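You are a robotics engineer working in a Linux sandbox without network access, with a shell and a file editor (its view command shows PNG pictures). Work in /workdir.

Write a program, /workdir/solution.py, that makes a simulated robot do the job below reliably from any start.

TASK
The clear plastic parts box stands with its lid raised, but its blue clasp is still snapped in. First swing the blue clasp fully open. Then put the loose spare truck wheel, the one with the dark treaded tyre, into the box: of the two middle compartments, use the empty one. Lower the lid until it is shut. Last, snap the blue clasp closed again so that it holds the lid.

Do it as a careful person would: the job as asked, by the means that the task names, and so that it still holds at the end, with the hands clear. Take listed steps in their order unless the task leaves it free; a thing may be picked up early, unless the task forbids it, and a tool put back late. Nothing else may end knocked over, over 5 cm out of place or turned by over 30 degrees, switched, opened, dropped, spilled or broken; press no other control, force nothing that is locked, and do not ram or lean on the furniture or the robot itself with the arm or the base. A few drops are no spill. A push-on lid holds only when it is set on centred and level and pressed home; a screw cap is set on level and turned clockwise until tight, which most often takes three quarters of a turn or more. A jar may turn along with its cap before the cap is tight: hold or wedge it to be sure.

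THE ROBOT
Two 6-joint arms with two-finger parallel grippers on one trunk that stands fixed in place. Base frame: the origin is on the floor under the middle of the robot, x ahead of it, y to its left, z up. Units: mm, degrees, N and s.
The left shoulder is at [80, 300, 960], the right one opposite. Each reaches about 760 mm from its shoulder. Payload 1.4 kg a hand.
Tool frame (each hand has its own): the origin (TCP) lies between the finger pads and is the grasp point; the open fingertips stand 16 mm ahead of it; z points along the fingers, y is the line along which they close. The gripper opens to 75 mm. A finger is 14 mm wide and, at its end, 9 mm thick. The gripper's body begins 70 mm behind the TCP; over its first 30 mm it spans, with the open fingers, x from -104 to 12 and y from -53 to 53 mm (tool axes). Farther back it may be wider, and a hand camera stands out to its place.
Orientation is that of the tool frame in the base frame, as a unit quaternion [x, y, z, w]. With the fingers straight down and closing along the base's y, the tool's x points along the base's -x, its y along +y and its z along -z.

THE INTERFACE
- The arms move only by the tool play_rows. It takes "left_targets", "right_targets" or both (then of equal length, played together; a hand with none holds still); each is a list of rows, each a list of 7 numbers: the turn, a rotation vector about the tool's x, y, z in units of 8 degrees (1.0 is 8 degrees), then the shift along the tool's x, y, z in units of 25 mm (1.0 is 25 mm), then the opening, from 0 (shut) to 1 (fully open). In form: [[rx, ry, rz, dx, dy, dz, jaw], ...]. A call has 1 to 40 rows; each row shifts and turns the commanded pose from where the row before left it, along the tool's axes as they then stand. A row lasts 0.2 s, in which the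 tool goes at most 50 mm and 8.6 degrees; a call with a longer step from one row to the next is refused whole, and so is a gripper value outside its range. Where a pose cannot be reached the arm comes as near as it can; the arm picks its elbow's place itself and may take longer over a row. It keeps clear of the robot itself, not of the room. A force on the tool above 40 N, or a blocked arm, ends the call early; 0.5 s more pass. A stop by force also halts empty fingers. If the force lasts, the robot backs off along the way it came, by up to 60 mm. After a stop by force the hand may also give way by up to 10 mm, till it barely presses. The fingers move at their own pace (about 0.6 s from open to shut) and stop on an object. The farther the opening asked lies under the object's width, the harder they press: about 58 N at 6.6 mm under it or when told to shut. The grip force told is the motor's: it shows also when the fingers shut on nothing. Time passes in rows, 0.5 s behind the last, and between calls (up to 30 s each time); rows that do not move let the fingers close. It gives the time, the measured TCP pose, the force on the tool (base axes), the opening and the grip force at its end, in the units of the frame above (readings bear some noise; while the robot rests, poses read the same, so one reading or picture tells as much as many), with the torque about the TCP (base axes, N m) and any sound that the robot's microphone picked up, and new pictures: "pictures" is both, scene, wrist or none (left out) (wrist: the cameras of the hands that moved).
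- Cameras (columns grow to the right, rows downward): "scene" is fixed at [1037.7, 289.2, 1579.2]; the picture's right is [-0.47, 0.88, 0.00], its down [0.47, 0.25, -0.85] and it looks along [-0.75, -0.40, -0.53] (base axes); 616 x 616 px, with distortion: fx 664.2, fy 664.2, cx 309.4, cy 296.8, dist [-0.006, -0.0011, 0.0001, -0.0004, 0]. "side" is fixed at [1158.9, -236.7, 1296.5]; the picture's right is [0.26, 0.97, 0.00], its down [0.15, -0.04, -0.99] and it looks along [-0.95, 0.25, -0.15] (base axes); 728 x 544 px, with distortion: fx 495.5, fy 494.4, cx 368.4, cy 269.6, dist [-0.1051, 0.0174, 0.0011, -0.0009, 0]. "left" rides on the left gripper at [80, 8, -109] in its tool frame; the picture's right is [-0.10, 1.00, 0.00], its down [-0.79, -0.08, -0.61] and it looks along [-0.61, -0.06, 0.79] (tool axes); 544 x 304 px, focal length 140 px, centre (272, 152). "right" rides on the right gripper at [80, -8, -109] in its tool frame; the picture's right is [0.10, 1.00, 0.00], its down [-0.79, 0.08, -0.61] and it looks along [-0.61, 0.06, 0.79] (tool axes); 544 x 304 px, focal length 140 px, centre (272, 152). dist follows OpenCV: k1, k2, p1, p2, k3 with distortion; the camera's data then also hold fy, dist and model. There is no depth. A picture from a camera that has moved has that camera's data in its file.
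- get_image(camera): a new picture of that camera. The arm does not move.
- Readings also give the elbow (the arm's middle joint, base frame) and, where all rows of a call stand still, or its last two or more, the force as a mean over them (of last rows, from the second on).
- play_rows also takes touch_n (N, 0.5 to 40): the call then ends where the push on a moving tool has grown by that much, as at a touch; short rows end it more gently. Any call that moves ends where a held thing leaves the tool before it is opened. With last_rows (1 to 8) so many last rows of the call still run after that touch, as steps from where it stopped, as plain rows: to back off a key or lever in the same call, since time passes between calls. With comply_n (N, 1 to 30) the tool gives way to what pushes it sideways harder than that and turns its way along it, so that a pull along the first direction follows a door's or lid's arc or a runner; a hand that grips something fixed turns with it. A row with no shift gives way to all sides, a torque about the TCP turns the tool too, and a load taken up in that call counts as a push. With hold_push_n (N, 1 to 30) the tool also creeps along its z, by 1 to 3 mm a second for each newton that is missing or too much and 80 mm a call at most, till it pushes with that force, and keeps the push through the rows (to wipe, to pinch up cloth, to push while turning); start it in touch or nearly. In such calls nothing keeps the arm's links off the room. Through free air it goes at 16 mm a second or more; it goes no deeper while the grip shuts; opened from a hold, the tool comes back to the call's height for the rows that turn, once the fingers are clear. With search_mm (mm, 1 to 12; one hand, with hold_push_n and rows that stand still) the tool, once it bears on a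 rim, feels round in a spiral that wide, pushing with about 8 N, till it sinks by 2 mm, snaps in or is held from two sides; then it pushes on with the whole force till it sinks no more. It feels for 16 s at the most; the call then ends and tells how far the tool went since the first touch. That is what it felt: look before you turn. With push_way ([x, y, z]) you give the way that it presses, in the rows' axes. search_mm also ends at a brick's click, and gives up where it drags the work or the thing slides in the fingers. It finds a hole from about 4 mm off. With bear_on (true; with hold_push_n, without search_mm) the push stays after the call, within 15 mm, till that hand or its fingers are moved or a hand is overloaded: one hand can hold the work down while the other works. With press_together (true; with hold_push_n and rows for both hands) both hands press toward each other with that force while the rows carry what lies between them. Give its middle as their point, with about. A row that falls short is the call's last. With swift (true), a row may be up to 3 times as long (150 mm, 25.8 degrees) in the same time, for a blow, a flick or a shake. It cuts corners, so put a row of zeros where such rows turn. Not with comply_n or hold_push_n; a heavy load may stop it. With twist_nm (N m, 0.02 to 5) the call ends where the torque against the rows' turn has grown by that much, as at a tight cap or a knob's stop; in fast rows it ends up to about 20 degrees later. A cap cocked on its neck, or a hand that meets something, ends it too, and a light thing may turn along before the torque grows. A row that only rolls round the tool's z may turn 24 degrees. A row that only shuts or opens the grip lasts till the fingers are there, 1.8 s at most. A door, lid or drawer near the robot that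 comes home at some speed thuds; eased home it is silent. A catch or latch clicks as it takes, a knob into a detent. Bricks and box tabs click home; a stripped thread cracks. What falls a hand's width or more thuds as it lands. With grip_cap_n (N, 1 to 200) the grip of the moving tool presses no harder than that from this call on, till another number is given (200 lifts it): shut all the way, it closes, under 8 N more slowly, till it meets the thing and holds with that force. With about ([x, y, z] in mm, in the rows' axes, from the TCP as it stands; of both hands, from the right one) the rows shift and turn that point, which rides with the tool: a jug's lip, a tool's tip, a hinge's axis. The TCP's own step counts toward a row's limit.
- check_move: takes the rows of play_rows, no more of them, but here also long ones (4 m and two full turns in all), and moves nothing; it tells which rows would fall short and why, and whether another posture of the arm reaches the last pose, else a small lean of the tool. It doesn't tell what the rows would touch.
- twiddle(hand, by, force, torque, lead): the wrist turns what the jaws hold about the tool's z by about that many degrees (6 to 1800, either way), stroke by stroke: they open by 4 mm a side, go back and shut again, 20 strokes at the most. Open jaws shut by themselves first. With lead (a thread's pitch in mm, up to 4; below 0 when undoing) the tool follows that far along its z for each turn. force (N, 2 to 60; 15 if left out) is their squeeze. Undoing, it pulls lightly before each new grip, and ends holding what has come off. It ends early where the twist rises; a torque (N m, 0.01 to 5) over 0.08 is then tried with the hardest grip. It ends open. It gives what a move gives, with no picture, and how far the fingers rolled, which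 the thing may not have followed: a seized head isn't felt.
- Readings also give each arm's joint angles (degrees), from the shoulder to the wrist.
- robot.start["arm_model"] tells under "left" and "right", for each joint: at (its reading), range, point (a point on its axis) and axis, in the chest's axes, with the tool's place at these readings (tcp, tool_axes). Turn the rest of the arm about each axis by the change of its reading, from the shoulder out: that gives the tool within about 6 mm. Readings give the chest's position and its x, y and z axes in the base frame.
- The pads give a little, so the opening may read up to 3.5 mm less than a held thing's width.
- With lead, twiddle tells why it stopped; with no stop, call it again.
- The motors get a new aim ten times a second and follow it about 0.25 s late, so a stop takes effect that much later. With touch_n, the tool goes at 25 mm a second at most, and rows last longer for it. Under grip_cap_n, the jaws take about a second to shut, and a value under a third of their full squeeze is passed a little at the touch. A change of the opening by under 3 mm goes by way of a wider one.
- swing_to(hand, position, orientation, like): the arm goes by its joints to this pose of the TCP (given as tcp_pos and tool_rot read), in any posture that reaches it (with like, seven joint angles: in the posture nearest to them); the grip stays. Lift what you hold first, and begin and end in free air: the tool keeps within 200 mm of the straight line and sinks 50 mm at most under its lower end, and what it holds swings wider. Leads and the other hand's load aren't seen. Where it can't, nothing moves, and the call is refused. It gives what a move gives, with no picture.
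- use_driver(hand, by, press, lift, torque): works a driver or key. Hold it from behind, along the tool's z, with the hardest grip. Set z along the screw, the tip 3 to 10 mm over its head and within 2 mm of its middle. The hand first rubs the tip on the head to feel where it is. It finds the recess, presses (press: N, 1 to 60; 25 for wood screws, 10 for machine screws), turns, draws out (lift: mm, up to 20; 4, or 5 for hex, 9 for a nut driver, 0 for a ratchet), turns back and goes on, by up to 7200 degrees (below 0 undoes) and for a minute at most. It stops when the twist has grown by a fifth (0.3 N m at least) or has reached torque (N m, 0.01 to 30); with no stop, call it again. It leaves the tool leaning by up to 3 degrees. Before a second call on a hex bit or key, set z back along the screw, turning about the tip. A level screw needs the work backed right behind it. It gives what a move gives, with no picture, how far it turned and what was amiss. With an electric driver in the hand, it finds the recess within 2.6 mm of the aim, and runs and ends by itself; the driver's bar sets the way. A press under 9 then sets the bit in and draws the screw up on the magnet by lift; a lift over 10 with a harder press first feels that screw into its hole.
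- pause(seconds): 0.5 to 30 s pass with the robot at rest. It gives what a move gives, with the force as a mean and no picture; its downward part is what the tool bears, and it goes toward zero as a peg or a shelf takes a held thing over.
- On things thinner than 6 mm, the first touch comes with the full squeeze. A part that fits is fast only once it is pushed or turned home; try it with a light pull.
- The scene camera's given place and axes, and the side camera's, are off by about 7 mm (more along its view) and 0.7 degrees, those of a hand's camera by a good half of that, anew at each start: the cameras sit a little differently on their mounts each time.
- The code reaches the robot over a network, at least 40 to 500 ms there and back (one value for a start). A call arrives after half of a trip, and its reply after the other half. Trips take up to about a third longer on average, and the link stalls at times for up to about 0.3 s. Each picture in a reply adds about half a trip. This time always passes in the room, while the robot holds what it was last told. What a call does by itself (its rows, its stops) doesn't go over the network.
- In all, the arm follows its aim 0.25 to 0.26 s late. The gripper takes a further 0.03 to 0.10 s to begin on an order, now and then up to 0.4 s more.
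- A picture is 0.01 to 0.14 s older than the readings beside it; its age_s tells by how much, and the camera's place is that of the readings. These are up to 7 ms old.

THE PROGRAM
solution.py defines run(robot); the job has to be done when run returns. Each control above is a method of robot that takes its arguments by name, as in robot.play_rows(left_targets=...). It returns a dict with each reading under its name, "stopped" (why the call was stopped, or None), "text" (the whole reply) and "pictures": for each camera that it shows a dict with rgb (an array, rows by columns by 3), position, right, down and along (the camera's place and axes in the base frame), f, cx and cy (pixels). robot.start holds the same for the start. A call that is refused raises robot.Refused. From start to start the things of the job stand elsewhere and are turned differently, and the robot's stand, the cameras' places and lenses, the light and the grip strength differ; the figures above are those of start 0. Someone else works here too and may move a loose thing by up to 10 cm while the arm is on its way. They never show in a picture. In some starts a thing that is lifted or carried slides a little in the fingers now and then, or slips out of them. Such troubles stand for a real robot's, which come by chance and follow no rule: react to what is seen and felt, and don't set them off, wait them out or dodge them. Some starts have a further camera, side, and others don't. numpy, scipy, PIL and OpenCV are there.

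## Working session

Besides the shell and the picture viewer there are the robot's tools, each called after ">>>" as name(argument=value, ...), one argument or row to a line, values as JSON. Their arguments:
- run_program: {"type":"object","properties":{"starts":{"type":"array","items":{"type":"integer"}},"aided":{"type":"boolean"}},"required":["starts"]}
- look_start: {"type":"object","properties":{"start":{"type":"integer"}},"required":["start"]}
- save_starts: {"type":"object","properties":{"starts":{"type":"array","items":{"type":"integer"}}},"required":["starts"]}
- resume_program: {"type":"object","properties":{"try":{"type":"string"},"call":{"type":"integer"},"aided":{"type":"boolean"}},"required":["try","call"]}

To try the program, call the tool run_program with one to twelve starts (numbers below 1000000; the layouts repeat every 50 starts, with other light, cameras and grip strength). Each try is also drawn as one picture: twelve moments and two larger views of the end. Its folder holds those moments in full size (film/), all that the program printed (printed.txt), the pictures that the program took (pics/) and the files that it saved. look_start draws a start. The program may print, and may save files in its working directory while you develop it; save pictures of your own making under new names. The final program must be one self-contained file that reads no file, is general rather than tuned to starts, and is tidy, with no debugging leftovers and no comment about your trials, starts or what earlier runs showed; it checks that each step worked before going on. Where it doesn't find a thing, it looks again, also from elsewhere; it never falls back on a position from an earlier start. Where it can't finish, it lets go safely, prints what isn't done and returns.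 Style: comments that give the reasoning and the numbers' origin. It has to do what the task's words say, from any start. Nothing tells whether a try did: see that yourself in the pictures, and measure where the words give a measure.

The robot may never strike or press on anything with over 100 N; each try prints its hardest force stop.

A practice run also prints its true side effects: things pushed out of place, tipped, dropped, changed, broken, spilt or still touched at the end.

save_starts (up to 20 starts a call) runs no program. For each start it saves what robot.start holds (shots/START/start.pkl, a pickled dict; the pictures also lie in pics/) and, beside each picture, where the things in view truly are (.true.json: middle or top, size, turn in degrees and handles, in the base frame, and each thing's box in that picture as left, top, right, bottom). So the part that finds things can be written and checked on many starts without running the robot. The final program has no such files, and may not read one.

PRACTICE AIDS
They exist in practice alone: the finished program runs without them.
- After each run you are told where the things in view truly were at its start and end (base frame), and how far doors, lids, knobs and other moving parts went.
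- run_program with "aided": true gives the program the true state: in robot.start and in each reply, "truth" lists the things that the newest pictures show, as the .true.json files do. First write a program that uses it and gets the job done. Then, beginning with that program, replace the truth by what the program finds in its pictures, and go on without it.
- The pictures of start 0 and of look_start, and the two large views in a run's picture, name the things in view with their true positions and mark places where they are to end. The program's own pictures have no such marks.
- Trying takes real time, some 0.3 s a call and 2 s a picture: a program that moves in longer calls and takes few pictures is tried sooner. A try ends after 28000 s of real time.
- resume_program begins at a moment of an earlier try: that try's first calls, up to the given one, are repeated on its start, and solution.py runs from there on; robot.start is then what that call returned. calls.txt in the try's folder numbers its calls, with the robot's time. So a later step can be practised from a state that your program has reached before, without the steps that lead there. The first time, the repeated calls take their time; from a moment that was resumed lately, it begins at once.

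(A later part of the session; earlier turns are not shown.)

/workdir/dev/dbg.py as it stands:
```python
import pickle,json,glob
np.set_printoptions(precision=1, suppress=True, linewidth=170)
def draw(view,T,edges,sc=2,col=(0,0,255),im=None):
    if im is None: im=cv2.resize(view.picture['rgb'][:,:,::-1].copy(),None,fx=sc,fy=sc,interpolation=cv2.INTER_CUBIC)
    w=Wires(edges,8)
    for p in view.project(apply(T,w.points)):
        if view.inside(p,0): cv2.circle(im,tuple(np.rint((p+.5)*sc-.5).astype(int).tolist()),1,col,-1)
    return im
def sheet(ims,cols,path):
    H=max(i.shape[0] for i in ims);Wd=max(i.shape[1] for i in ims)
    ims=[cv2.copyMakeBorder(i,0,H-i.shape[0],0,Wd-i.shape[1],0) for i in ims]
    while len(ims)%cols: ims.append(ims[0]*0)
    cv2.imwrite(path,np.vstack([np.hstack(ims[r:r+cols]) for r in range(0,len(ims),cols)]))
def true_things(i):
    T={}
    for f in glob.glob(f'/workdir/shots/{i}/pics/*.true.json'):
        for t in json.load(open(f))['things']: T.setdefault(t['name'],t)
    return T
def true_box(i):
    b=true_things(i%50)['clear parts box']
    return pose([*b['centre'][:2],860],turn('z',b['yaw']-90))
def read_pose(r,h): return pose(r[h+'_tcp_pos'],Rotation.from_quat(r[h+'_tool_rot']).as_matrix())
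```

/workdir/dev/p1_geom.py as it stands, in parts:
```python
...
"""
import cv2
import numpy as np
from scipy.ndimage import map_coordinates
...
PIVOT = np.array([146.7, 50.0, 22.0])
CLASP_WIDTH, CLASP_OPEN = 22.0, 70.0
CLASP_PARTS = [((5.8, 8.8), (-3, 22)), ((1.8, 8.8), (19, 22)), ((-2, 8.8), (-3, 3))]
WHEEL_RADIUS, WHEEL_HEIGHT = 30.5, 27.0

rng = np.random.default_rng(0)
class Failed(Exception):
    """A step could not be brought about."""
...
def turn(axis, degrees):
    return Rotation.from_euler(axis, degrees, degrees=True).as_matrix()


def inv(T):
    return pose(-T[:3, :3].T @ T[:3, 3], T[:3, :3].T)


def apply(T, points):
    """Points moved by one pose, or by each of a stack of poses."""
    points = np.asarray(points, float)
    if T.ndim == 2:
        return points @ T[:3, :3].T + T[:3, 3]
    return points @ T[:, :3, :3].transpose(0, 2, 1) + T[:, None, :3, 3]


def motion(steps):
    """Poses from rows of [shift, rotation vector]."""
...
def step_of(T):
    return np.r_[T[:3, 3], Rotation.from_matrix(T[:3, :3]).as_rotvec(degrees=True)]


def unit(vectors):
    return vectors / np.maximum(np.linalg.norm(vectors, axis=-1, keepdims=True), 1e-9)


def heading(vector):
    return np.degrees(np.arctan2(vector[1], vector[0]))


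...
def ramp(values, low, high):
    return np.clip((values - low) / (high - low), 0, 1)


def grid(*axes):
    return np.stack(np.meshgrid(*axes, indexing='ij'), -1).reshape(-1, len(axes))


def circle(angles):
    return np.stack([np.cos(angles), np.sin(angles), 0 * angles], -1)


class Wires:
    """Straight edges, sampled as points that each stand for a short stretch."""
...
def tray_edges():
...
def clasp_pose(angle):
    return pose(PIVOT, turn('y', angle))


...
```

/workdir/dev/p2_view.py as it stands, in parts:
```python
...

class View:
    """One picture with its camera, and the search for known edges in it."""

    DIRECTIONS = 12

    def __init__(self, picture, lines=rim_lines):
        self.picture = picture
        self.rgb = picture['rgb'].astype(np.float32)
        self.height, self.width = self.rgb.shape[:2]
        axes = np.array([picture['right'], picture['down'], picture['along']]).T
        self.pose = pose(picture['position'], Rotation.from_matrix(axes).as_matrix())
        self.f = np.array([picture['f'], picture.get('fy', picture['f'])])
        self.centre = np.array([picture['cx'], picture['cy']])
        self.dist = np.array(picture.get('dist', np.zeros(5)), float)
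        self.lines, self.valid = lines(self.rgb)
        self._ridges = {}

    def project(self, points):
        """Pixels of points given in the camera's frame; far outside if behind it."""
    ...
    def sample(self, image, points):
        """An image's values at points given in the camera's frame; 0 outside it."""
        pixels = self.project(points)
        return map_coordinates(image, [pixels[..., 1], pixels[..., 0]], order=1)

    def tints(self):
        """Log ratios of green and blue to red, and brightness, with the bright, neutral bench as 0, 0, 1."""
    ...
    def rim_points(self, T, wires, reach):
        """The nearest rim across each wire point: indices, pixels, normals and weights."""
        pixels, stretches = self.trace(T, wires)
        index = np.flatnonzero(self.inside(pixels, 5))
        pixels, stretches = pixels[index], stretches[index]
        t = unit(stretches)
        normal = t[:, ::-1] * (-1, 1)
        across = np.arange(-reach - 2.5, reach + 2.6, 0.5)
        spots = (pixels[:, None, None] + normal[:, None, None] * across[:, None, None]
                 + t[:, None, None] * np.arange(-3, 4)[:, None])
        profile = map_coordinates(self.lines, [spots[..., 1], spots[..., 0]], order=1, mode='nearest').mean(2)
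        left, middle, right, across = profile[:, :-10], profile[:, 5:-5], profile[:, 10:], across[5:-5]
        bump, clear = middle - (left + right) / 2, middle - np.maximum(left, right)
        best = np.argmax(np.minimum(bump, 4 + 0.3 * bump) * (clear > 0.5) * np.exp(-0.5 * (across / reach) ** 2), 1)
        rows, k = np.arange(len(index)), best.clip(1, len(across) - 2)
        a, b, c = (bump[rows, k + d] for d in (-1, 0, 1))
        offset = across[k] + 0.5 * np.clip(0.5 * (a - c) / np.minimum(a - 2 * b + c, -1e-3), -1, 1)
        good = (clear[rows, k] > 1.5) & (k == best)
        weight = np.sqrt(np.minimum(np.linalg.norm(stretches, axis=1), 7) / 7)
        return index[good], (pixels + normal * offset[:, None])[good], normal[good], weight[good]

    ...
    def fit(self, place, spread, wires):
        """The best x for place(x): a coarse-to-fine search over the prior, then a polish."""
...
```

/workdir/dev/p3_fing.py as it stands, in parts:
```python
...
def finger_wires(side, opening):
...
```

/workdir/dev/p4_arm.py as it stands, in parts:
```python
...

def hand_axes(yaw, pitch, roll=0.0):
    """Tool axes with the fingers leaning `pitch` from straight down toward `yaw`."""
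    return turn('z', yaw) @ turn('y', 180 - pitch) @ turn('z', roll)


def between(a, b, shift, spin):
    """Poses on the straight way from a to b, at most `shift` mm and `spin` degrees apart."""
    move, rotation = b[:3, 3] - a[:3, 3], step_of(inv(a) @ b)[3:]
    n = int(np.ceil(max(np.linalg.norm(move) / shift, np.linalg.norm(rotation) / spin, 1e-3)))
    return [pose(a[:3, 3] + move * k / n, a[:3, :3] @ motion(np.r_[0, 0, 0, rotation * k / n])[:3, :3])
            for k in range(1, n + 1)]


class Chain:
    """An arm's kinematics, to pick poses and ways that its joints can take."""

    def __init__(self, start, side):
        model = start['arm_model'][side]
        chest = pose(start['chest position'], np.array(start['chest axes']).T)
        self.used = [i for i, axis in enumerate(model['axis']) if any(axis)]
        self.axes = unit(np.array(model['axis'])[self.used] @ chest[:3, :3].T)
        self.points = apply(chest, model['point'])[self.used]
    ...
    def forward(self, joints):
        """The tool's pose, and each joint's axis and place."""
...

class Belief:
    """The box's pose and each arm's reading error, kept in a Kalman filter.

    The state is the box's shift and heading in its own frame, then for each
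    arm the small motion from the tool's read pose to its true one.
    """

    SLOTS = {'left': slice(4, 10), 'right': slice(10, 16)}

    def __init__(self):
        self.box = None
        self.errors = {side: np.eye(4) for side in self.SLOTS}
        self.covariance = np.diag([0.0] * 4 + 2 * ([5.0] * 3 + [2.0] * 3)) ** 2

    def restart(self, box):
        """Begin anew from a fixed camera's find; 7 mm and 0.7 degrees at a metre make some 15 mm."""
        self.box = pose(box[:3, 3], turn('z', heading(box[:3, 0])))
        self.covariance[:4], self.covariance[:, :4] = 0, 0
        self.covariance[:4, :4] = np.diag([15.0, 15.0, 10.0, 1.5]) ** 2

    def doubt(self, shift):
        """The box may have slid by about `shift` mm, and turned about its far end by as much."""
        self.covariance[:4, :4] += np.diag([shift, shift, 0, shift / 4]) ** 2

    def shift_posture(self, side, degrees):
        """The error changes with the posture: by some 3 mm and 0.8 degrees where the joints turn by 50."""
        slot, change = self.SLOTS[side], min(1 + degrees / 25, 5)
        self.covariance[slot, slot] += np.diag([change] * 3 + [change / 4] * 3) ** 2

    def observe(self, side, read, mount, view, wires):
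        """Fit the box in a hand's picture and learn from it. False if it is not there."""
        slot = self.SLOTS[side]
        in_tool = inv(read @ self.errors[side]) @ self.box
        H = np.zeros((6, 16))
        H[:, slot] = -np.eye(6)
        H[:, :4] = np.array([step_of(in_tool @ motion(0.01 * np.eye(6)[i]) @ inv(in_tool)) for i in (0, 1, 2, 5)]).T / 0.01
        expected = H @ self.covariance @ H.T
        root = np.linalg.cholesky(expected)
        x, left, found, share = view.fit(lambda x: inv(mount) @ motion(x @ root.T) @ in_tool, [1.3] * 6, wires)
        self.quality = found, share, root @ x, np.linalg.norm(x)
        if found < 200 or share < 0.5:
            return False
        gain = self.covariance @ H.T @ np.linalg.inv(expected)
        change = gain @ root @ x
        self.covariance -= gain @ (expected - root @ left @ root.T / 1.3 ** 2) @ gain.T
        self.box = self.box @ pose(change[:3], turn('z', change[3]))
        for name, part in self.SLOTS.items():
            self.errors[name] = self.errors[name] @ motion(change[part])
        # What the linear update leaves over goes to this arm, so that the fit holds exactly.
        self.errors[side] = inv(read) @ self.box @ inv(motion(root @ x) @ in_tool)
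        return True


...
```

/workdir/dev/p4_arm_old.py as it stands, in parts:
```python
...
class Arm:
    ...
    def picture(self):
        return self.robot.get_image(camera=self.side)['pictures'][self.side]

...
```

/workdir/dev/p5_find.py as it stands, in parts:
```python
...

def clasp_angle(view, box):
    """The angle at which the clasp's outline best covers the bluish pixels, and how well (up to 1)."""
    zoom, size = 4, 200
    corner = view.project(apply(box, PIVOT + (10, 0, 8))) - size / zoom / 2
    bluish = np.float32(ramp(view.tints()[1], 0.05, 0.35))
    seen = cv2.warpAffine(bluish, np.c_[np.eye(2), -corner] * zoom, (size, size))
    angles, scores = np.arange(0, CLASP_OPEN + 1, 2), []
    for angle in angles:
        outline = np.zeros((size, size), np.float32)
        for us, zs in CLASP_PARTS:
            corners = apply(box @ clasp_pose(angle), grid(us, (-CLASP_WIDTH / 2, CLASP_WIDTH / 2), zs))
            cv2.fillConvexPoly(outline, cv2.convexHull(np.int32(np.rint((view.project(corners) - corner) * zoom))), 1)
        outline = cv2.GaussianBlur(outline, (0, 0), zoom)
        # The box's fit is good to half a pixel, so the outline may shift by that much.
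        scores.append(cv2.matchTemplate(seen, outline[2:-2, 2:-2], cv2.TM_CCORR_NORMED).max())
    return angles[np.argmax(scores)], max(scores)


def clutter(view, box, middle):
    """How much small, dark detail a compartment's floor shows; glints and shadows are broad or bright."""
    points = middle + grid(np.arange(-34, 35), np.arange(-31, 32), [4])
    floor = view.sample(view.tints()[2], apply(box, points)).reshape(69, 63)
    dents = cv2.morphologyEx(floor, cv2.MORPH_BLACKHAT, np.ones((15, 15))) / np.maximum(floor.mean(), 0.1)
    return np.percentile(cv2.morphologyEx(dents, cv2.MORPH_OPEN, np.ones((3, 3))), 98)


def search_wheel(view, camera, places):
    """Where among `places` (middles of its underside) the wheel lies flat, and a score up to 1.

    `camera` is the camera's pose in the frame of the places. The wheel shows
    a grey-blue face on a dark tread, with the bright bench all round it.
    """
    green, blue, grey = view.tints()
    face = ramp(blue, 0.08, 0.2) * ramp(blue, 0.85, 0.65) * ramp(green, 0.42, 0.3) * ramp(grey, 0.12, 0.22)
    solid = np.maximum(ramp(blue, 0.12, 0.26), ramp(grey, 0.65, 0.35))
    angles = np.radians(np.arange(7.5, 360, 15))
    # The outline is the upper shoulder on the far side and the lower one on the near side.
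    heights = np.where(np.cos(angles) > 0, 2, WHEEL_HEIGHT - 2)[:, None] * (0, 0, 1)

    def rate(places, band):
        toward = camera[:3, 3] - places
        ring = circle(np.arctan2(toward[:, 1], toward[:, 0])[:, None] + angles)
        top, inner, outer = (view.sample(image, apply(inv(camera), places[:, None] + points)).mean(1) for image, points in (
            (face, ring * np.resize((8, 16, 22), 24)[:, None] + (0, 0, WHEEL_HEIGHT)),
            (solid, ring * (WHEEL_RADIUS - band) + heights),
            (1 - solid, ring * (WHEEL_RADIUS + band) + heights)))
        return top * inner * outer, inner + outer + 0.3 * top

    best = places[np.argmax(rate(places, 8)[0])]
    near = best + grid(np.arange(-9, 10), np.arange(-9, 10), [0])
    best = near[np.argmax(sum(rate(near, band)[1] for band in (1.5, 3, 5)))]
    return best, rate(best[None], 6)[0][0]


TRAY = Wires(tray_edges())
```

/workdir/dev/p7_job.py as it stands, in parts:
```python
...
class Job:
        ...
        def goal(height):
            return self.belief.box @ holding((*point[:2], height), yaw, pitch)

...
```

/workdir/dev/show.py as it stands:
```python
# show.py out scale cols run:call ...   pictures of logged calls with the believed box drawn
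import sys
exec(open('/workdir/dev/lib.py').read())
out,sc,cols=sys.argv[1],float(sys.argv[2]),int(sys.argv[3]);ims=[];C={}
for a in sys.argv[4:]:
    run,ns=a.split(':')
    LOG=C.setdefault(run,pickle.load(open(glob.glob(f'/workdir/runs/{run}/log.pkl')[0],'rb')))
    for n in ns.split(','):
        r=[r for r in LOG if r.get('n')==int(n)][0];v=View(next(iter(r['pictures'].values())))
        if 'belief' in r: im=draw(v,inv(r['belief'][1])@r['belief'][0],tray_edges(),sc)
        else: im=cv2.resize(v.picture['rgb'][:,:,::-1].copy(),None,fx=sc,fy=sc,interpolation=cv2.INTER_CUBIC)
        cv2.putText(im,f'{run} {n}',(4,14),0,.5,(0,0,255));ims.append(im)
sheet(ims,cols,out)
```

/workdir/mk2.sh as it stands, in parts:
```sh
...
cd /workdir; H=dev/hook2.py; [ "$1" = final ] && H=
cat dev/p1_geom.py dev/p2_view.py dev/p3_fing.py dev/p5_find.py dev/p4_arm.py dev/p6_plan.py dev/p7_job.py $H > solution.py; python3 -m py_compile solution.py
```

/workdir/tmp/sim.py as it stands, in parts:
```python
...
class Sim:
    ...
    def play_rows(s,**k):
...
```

```bash
cd /workdir && mkdir -p dev/v1 && cp dev/p*.py dev/hook2.py dev/v1/ && python3 - <<'E'
import re
p='dev/p5_find.py';s=open(p).read()
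a=s.index('def clasp_angle');b=s.index('def clutter')
s=s[:a]+'''def clasp_angle(view, box, expected):
    """The angle at which the clasp's outline best fits the bluish pixels, and how well (up to 1)."""
    zoom, size = 4, 200
    corner = view.project(apply(box, PIVOT + (10, 0, 8))) - size / zoom / 2
    bluish = np.float32(ramp(view.tints()[1], 0.05, 0.35))
    seen = cv2.warpAffine(bluish, np.c_[np.eye(2), -corner] * zoom, (size, size))
    angles = np.arange(0, CLASP_OPEN + 1, 2)
    outlines = np.zeros((len(angles), size, size), np.float32)
    for angle, outline in zip(angles, outlines):
        for us, zs in CLASP_PARTS:
            corners = apply(box @ clasp_pose(angle), grid(us, (-CLASP_WIDTH / 2, CLASP_WIDTH / 2), zs))
            pixels = np.int32(np.rint((view.project(corners) - corner) * zoom))
            cv2.fillConvexPoly(outline, cv2.convexHull(pixels), 1)
    swept = cv2.dilate(outlines.max(0), np.ones((5 * zoom + 1, 5 * zoom + 1)))

    def edges(image):
        # Only edges near the clasp's way count, since blue things may lie behind it.
        return (image - cv2.GaussianBlur(image, (0, 0), 3 * zoom)) * swept

    # The box's fit is good to half a pixel, so the outline may shift by that much.
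    scores = np.array([cv2.matchTemplate(edges(seen), edges(cv2.GaussianBlur(outline, (0, 0), zoom))[2:-2, 2:-2],
                                         cv2.TM_CCORR_NORMED).max() for outline in outlines])
    # A clear picture favours the true angle by 0.25 or more; only a doubtful one yields to what is expected.
    best = np.argmax(scores + 0.12 * (abs(angles - expected) <= 10))
    return angles[best], scores[best]


'''+s[b:]
a=s.index('def search_wheel')
s=s[:a]+'''def search_wheel(view, camera, places):
    """At which of the `places` the wheel's middle is, if it lies flat, and a score up to 1.

    `camera` is the camera's pose in the frame of the places. The wheel shows
    a grey-blue face on a dark tread, with the bright bench all round it.
    """
    green, blue, grey = view.tints()
    face = ramp(blue, 0.08, 0.2) * ramp(blue, 0.85, 0.65) * ramp(green, 0.42, 0.3) * ramp(grey, 0.12, 0.22)
    solid = np.maximum(ramp(blue, 0.12, 0.26), ramp(grey, 0.65, 0.35))
    angles = np.radians(np.arange(7.5, 360, 15))
    # The outline is the upper shoulder on the far side and the lower one on the near side.
    heights = -np.sign(np.cos(angles))[:, None] * (0, 0, WHEEL_HALF - 2)

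    def rate(places, band):
        toward = camera[:3, 3] - places
        ring = circle(np.arctan2(toward[:, 1], toward[:, 0])[:, None] + angles)

        def mean(image, points):
            return view.sample(image, apply(inv(camera), places[:, None] + points)).mean(1)

        top = mean(face, ring * np.resize((8, 16, 22), 24)[:, None] + (0, 0, WHEEL_HALF))
        inner = mean(solid, ring * (WHEEL_RADIUS - band) + heights)
        outer = mean(1 - solid, ring * (WHEEL_RADIUS + band) + heights)
        return top * inner * outer, inner + outer + 0.3 * top

    best = places[np.argmax(rate(places, 8)[0])]
    near = best + grid(np.arange(-9, 10), np.arange(-9, 10), [0])
    best = near[np.argmax(sum(rate(near, band)[1] for band in (1.5, 3, 5)))]
    return best, rate(best[None], 6)[0][0]


def fit_wheel(view, guess, spread):
    """The wheel's pose in the camera, and the share of its outline that shows.

    The outline's size gives the distance to 2 mm, whatever the arm's error.
    Red is the colour in which both tread and face are darkest against the bench.
    """
    red = cv2.GaussianBlur(view.rgb[..., 0], (0, 0), 0.7)
    red /= np.percentile(red, 90)
    normals = circle(np.radians(np.arange(0, 360, 7.5)))[:, :2]
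    x, spread = np.zeros(6), np.array(spread, float)

    def outline(x):
        pixels = view.project(apply(guess @ motion(x), TYRE))
        return pixels[np.argmax(pixels @ normals.T, 0)]

    def misses(x):
        return ((outline(x) - edge) * normals).sum(1)[found]

    for reach in (7, 4, 2.5, 2):
        across = np.arange(-reach - 2, reach + 2.1, 0.25)
        profile = profiles(red, outline(x), normals, across, 2)
        # An edge rises within 2 px, from dark to bright. The black fingers hide the outline.
        inside, outside = profile[:, :-16], profile[:, 16:]
        rise = (profile[:, 12:-4] - profile[:, 4:-12]) * (inside < 0.7 * outside) * (outside > 0.35)
        best = rise.argmax(1)
        found = (rise.max(1) > 0.08) & (best > 0) & (best < rise.shape[1] - 1)
        edge = outline(x) + normals * across[8:-8][best, None]
        x = least_squares(lambda x: np.r_[misses(x) / 0.7, x / spread], x, loss='soft_l1', x_scale=spread).x
    return guess @ motion(x), (abs(misses(x)) < 1).sum() / len(normals)


'''
open(p,'w').write(s)

p='dev/p2_view.py';s=open(p).read()
s=s.replace('''class View:''','''def profiles(image, pixels, normals, across, half):
    """An image's values along the normal through each pixel, averaged over `half` pixels to either side."""
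    spots = (pixels[:, None, None] + normals[:, None, None] * across[:, None, None]
             + (normals[:, ::-1] * (1, -1))[:, None, None] * np.arange(-half, half + 1)[:, None])
    return map_coordinates(image, [spots[..., 1], spots[..., 0]], order=1, mode='nearest').mean(2)


class View:''')
s=s.replace('''        t = unit(stretches)
        normal = t[:, ::-1] * (-1, 1)
''','''        normal = unit(stretches)[:, ::-1] * (-1, 1)
''')
s=s.replace('''        spots = (pixels[:, None, None] + normal[:, None, None] * across[:, None, None]
                 + t[:, None, None] * np.arange(-3, 4)[:, None])
        profile = map_coordinates(self.lines, [spots[..., 1], spots[..., 0]], order=1, mode='nearest').mean(2)
''','''        profile = profiles(self.lines, pixels, normal, across, 3)
''')
s=s.replace("        self.picture = picture\n","")
open(p,'w').write(s)

p='dev/p1_geom.py';s=open(p).read()
s=s.replace("WHEEL_RADIUS, WHEEL_HEIGHT = 30.5, 27.0\n","# The wheel is 61 mm across and 27 mm thick.\nWHEEL_RADIUS, WHEEL_HALF = 30.5, 13.5\n")
s=s.replace("import cv2\n","from contextlib import suppress\n\nimport cv2\n")
s=s.rstrip('\n')+'''


TRAY = Wires(tray_edges())
# Rings on the tyre's hull; its shoulders are rounded off by 3 mm.
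TYRE = np.vstack([circle(np.radians(np.arange(0, 360, 5.0))) * radius + (0, 0, side * z)
                  for radius, z in ((WHEEL_RADIUS, 9), (WHEEL_RADIUS - 3, WHEEL_HALF)) for side in (-1, 1)])


'''
open(p,'w').write(s)
p='dev/dbg.py';s=open(p).read()
s=s.replace("view.picture['rgb'][:,:,::-1].copy()","np.uint8(view.rgb[:,:,::-1])")
open(p,'w').write(s)
p='dev/show.py';s=open(p).read()
s=s.replace("v.picture['rgb'][:,:,::-1].copy()","np.uint8(v.rgb[:,:,::-1])")
open(p,'w').write(s)

p='dev/p4_arm.py';s=open(p).read()
a=s.index('class Belief')
s=s[:a]+'''class Belief:
    """The box's pose and the arms' reading errors, kept in a Kalman filter.

    The state is the box's shift and heading in its own frame and, for each arm,
    the offsets of its six joints and a small further motion of the tool.
    """

    JOINTS = {'left': slice(4, 10), 'right': slice(16, 22)}
    TOOLS = {'left': slice(10, 16), 'right': slice(22, 28)}

    def __init__(self):
        self.box = None
        self.offsets = {side: np.zeros(6) for side in SIDES}
        self.rests = {side: np.eye(4) for side in SIDES}
        # The tool is 2 to 6 degrees off but only some mm, so the wrist's joints are off the most.
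        arm = [0.7, 0.7, 0.9, 2.0, 2.0, 2.0] + [3.0] * 3 + [0.7] * 3
        self.covariance = np.diag([0.0] * 4 + 2 * arm) ** 2

    def restart(self, box):
        """Begin anew from a fixed camera's find; 7 mm and 0.7 degrees at a metre make some 15 mm."""
        self.box = pose(box[:3, 3], turn('z', heading(box[:3, 0])))
        self.covariance[:4], self.covariance[:, :4] = 0, 0
        self.covariance[:4, :4] = np.diag([15.0, 15.0, 10.0, 1.5]) ** 2

    @staticmethod
    def slide(shift):
        """The covariance of the box sliding by about `shift` mm, and turning about its far end by as much."""
        return np.diag([shift, shift, 0, shift / 4] + [0] * 24) ** 2

    def doubt(self, shift):
        self.covariance += self.slide(shift)

    def observe(self, arm, view, slides):
        """Fit the box in a hand's picture and learn from it. False if it is not there.

        `slides` are the distances by which the box may have slid, the likeliest first.
        """
        side, tool = arm.side, self.TOOLS[arm.side]
        # Play and sag change with the posture: by some 3 mm and 0.8 degrees where the joints turn by 50.
        change = min(1 + arm.turned_since_look() / 25, 5)
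        self.covariance[tool, tool] += np.diag([change] * 3 + [change / 4] * 3) ** 2
        # H turns a change of the state into the box's motion as the tool sees it.
        in_tool = inv(arm.pose) @ self.box
        H = np.zeros((6, 28))
        H[:, :4] = slopes(lambda x: in_tool @ motion(x) @ inv(in_tool))[:, (0, 1, 2, 5)]
        H[:, self.JOINTS[side]] = -slopes(lambda x: inv(arm.error) @ arm.error_at(arm.joints, x))
        H[:, tool] = -np.eye(6)
        fits, widen = [], 1.3
        for rank, shift in enumerate(slides):
            prior = self.covariance + self.slide(shift)
            root = np.linalg.cholesky(H @ prior @ H.T)
            x, left, found, share = view.fit(lambda x: inv(arm.mount) @ motion(x @ root.T) @ in_tool, [widen] * 6, TRAY)
            # Half or more of the rims show, a little less through the shut lid. A wider search must do better.
            if found > 200 and share > (0.5 if rank else 0.4):
                fits.append((found * 0.9 ** rank, prior, root @ x, root @ left @ root.T / widen ** 2))
        if not fits:
            return False
        _, prior, seen, left = max(fits, key=lambda fit: fit[0])
        expected = H @ prior @ H.T
        gain = prior @ H.T @ np.linalg.inv(expected)
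        change = gain @ seen
        self.covariance = prior - gain @ (expected - left) @ gain.T
        self.box = self.box @ pose(change[:3], turn('z', change[3]))
        for name in SIDES:
            self.offsets[name] += change[self.JOINTS[name]]
            self.rests[name] = self.rests[name] @ motion(change[self.TOOLS[name]])
        # What the linear update leaves over goes to this tool, so that the fit holds exactly.
        self.rests[side] = self.rests[side] @ inv(arm.pose) @ self.box @ inv(motion(seen) @ in_tool)
        return True


class Arm:
    """One arm. Goals are true poses in the base frame; the belief turns them into readings."""

    def __init__(self, robot, side, belief):
        self.robot, self.side, self.belief = robot, side, belief
        self.outward = 1 if side == 'left' else -1
        self.chain = Chain(robot.start, side)
        self.heard = ''
        self.take(robot.start)
        self.aim, self.jaw, self.joints_at_look = self.read.copy(), OPEN_JAW, self.joints
        self.mount = self.true_mount(robot.start['pictures'][side])

    def true_mount(self, picture):
        """The camera's pose in the tool. It is some 4 mm off the given one, as the empty fingers' outline shows."""
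        view = View(picture, outline_lines)
        given = inv(self.read) @ view.pose
        x, _, _, share = view.fit(lambda x: inv(given) @ motion(x), (4, 3, 4, 0.3, 0.3, 0.3),
                                  finger_wires(self.side, self.opening))
        return inv(motion(x)) @ given if share > 0.5 else given

    def take(self, reply):
        side = self.side
        self.read = pose(reply[side + '_tcp_pos'], Rotation.from_quat(reply[side + '_tool_rot']).as_matrix())
        self.opening = reply[side + '_gripper_width']
        self.joints = np.array(reply[side + '_joint angles'])[self.chain.used]
        self.heard += str(reply.get('heard') or '')

    def error_at(self, joints, change=0):
        """The motion from the tool's read pose to its true one."""
        true = self.chain.forward(joints + self.belief.offsets[self.side] + change)[0]
        return inv(self.chain.forward(joints)[0]) @ true @ self.belief.rests[self.side]

    @property
    def error(self):
        return self.error_at(self.joints)

    @property
    def pose(self):
        return self.read @ self.error

    @property
    def camera(self):
        return self.pose @ self.mount

    def solve(self, goal):
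        """The joints' readings at a goal, and the degrees left to the nearest limit."""
        joints, margin = self.chain.solve(goal @ inv(self.belief.rests[self.side]))
        return joints - self.belief.offsets[self.side], margin

    def play(self, aims, jaw=None, **options):
        """Send the aim along these poses."""
        self.jaw = self.jaw if jaw is None else jaw
        for first in range(0, len(aims), 40):
            rows = []
            for before, aim in zip([self.aim] + aims[first:], aims[first:first + 40]):
                step = step_of(inv(before) @ aim)
                rows.append([*(step[3:] / 8).tolist(), *(step[:3] / 25).tolist(), self.jaw / OPEN_JAW])
            try:
                reply = self.robot.play_rows(**{self.side + '_targets': rows}, **options)
            except self.robot.Refused as refusal:
                raise Failed(f'a move was refused ({refusal})') from refusal
            self.take(reply)
            remarks = [reply[key] for key in reply if key.startswith(self.side + ' hand')]
            if reply['stopped'] or remarks:
                # After a stop, or a row that fell short, the robot's aim is where the tool is.
                self.aim = self.read.copy()
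                raise Failed(f'the {self.side} arm stopped ({reply["stopped"] or remarks[0]})')
            self.aim = aim

    def steer(self, readings, speed, jaw):
        aims = [self.aim]
        for reading in readings:
            aims += between(aims[-1], reading, speed, min(7.0, speed / 1.5))
        self.play(aims[1:], jaw)

    def reading_at(self, goal):
        return goal @ inv(self.error_at(self.solve(goal)[0]))

    def follow(self, goals, speed=25.0, jaw=None):
        """Straight from goal to goal, `speed` mm a row."""
        self.steer([self.reading_at(goal) for goal in goals], speed, jaw)

    def travel(self, goal, jaw=None):
        """Through free air by the joints, so that no limit is met on the way."""
        start, end = self.chain.solve(self.aim)[0], self.solve(goal)[0]
        n = int(abs(end - start).max() / 3.5) + 2
        eased = (1 - np.cos(np.linspace(0, np.pi, n + 1)[1:])) / 2
        self.steer([self.chain.forward(start + (end - start) * s)[0] for s in eased], 40.0, jaw)

    def grip(self, jaw, force=200, rows=4):
        self.play([self.aim] * rows, jaw, grip_cap_n=force)

    def nudge(self, shift, speed=8.0):
        """Shift the aim, keeping whatever lead it has over the soft joints."""
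        self.play(between(self.aim, pose(shift) @ self.aim, speed, 7.0))

    def settle(self, goal, tolerance=1.0, tries=5, speed=8.0):
        """Work off the few mm by which friction leaves the tool short of a goal."""
        for _ in range(tries):
            miss = goal[:3, 3] - self.pose[:3, 3]
            if np.linalg.norm(miss) < tolerance:
                break
            self.nudge(miss * min(0.9, 8 / np.linalg.norm(miss)), speed)

    def turned_since_look(self):
        before, self.joints_at_look = self.joints_at_look, self.joints
        return np.linalg.norm(self.joints - before)

    def view(self):
        reply = self.robot.get_image(camera=self.side)
        return View(reply['pictures'][self.side])


'''
s=s.replace('''def hand_axes(''','''SIDES = ('left', 'right')
OPEN_JAW = 75.0


def hand_axes(''',1)
s=s.replace('''class Chain:''','''def slopes(move):
    """How a pose that is the identity at x = 0 moves with each of six inputs."""
    return np.array([step_of(move(x)) for x in 0.01 * np.eye(6)]).T / 0.01


class Chain:''',1)
open(p,'w').write(s)
E
python3 - <<'E'
import pickle
L=pickle.load(open('/workdir/runs/012_start25/log.pkl','rb'))
r=[r for r in L if r['call']=='get_image'][3];print([k for k in r if k not in('truth',)]);print(r['text'][:600])
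print(L[-2]['text'][:900])
E
```

```text
['stopped', 'text', 'taken', 'pictures', 'call', 'args', 'n', 'belief']
taken
time_s: 269.6
left_tcp_pos: [386.2, -46.6, 963.0]
left_tool_rot: [0.434, 0.815, -0.181, 0.339]
left_contact_force: [3.1, -2.5, 1.0]
left_ft_torque: [0.08, 0.03, 0.04]
left_gripper_width: 74.6
left_gripper_force: 0.0
left_joint angles: [44.7, 15.6, 0.0, 99.6, 20.1, 81.9, -8.0]
left_elbow: [125.4, 237.0, 1214.8]
right_tcp_pos: [277.0, -425.6, 1029.4]
right_tool_rot: [0.266, 0.95, -0.029, 0.163]
right_contact_force: [-0.1, 0.8, -2.2]
right_ft_torque: [-0.01, -0.01, 0.03]
right_gripper_width: 74.9
right_gripper_force: 0.1
right_joint angles: [-31.3, -11.5, 0.0, 103.4, 69.2, 88.2, 0.3]
right_elbow: [30.4, -282.0, 1220.8]
left joints allow a turn about the tool's z of: [110.0, -130.0]
chest position: [-0.0, -0.1, 959.9]
chest axes: [[1.0, 0.0, 0.0], [0.0, 1.0, 0.0], [0.0, 0.0, 1.0]]
```

```bash
cd /workdir && python3 - <<'E'
exec(open('/workdir/dev/v1/p1_geom.py').read());exec(open('/workdir/dev/v1/p2_view.py').read());exec(open('/workdir/dev/dbg.py').read())
L=pickle.load(open('/workdir/runs/012_start25/log.pkl','rb'))
M={h:inv(read_pose(L[0],h))@View(L[0]['pictures'][h]).pose for h in('left','right')}
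for r in L:
    if 'left_tcp_pos' in r: last=r
    elif r['args']['camera'] in M:
        h=r['args']['camera'];print(r['n'],step_of(inv(read_pose(last,h))@View(r['pictures'][h]).pose@inv(M[h])),end=' ')
E
```

```text
8 [ 0.6 -0.5 -0.3 -0.1  0.1  0.2] 22 [ 0.4 -0.4 -0.3 -0.1  0.   0.1] 33 [ 0.2 -0.8 -0.4  0.1  0.1  0.3] 44 [ 0.3 -0.4 -0.2  0.1  0.1  0.1] 49 [ 0.4 -0.8 -0.4 -0.   0.1  0.2] 52 [ 0.2  0.2 -0.5 -0.1  0.1  0.2] 54 [ 0.2  0.2 -0.8 -0.1 -0.   0.1] 72 [ 0.5 -0.5 -0.5  0.   0.   0.2] 75 [-0.  -0.3 -0.1 -0.1 -0.1 -0. ] 78 [ 0.3  0.2 -0.1  0.1 -0.1 -0. ] 80 [-0.1 -0.4  0.2  0.1 -0.1 -0. ] 90 [-0.2 -0.3  0.1 -0.1 -0.1  0. ] 101 [-0.1 -0.1  0.2  0.  -0.2 -0. ] 104 [ 0.4  0.1 -0.  -0.1 -0.1 -0.1] 106 [ 0.1 -0.5  0.3 -0.  -0.1 -0.1] 112 [ 0.8  0.1  0.   0.  -0.   0. ] 116 [ 1.3  0.1 -0.   0.1 -0.1 -0.1] 135 [-0.  -0.1  0.1 -0.  -0.1 -0.1] 139 [ 0.1 -0.4 -0.6 -0.   0.1  0.1] 141 [ 0.2 -0.5 -0.8 -0.1  0.   0.1] 
```

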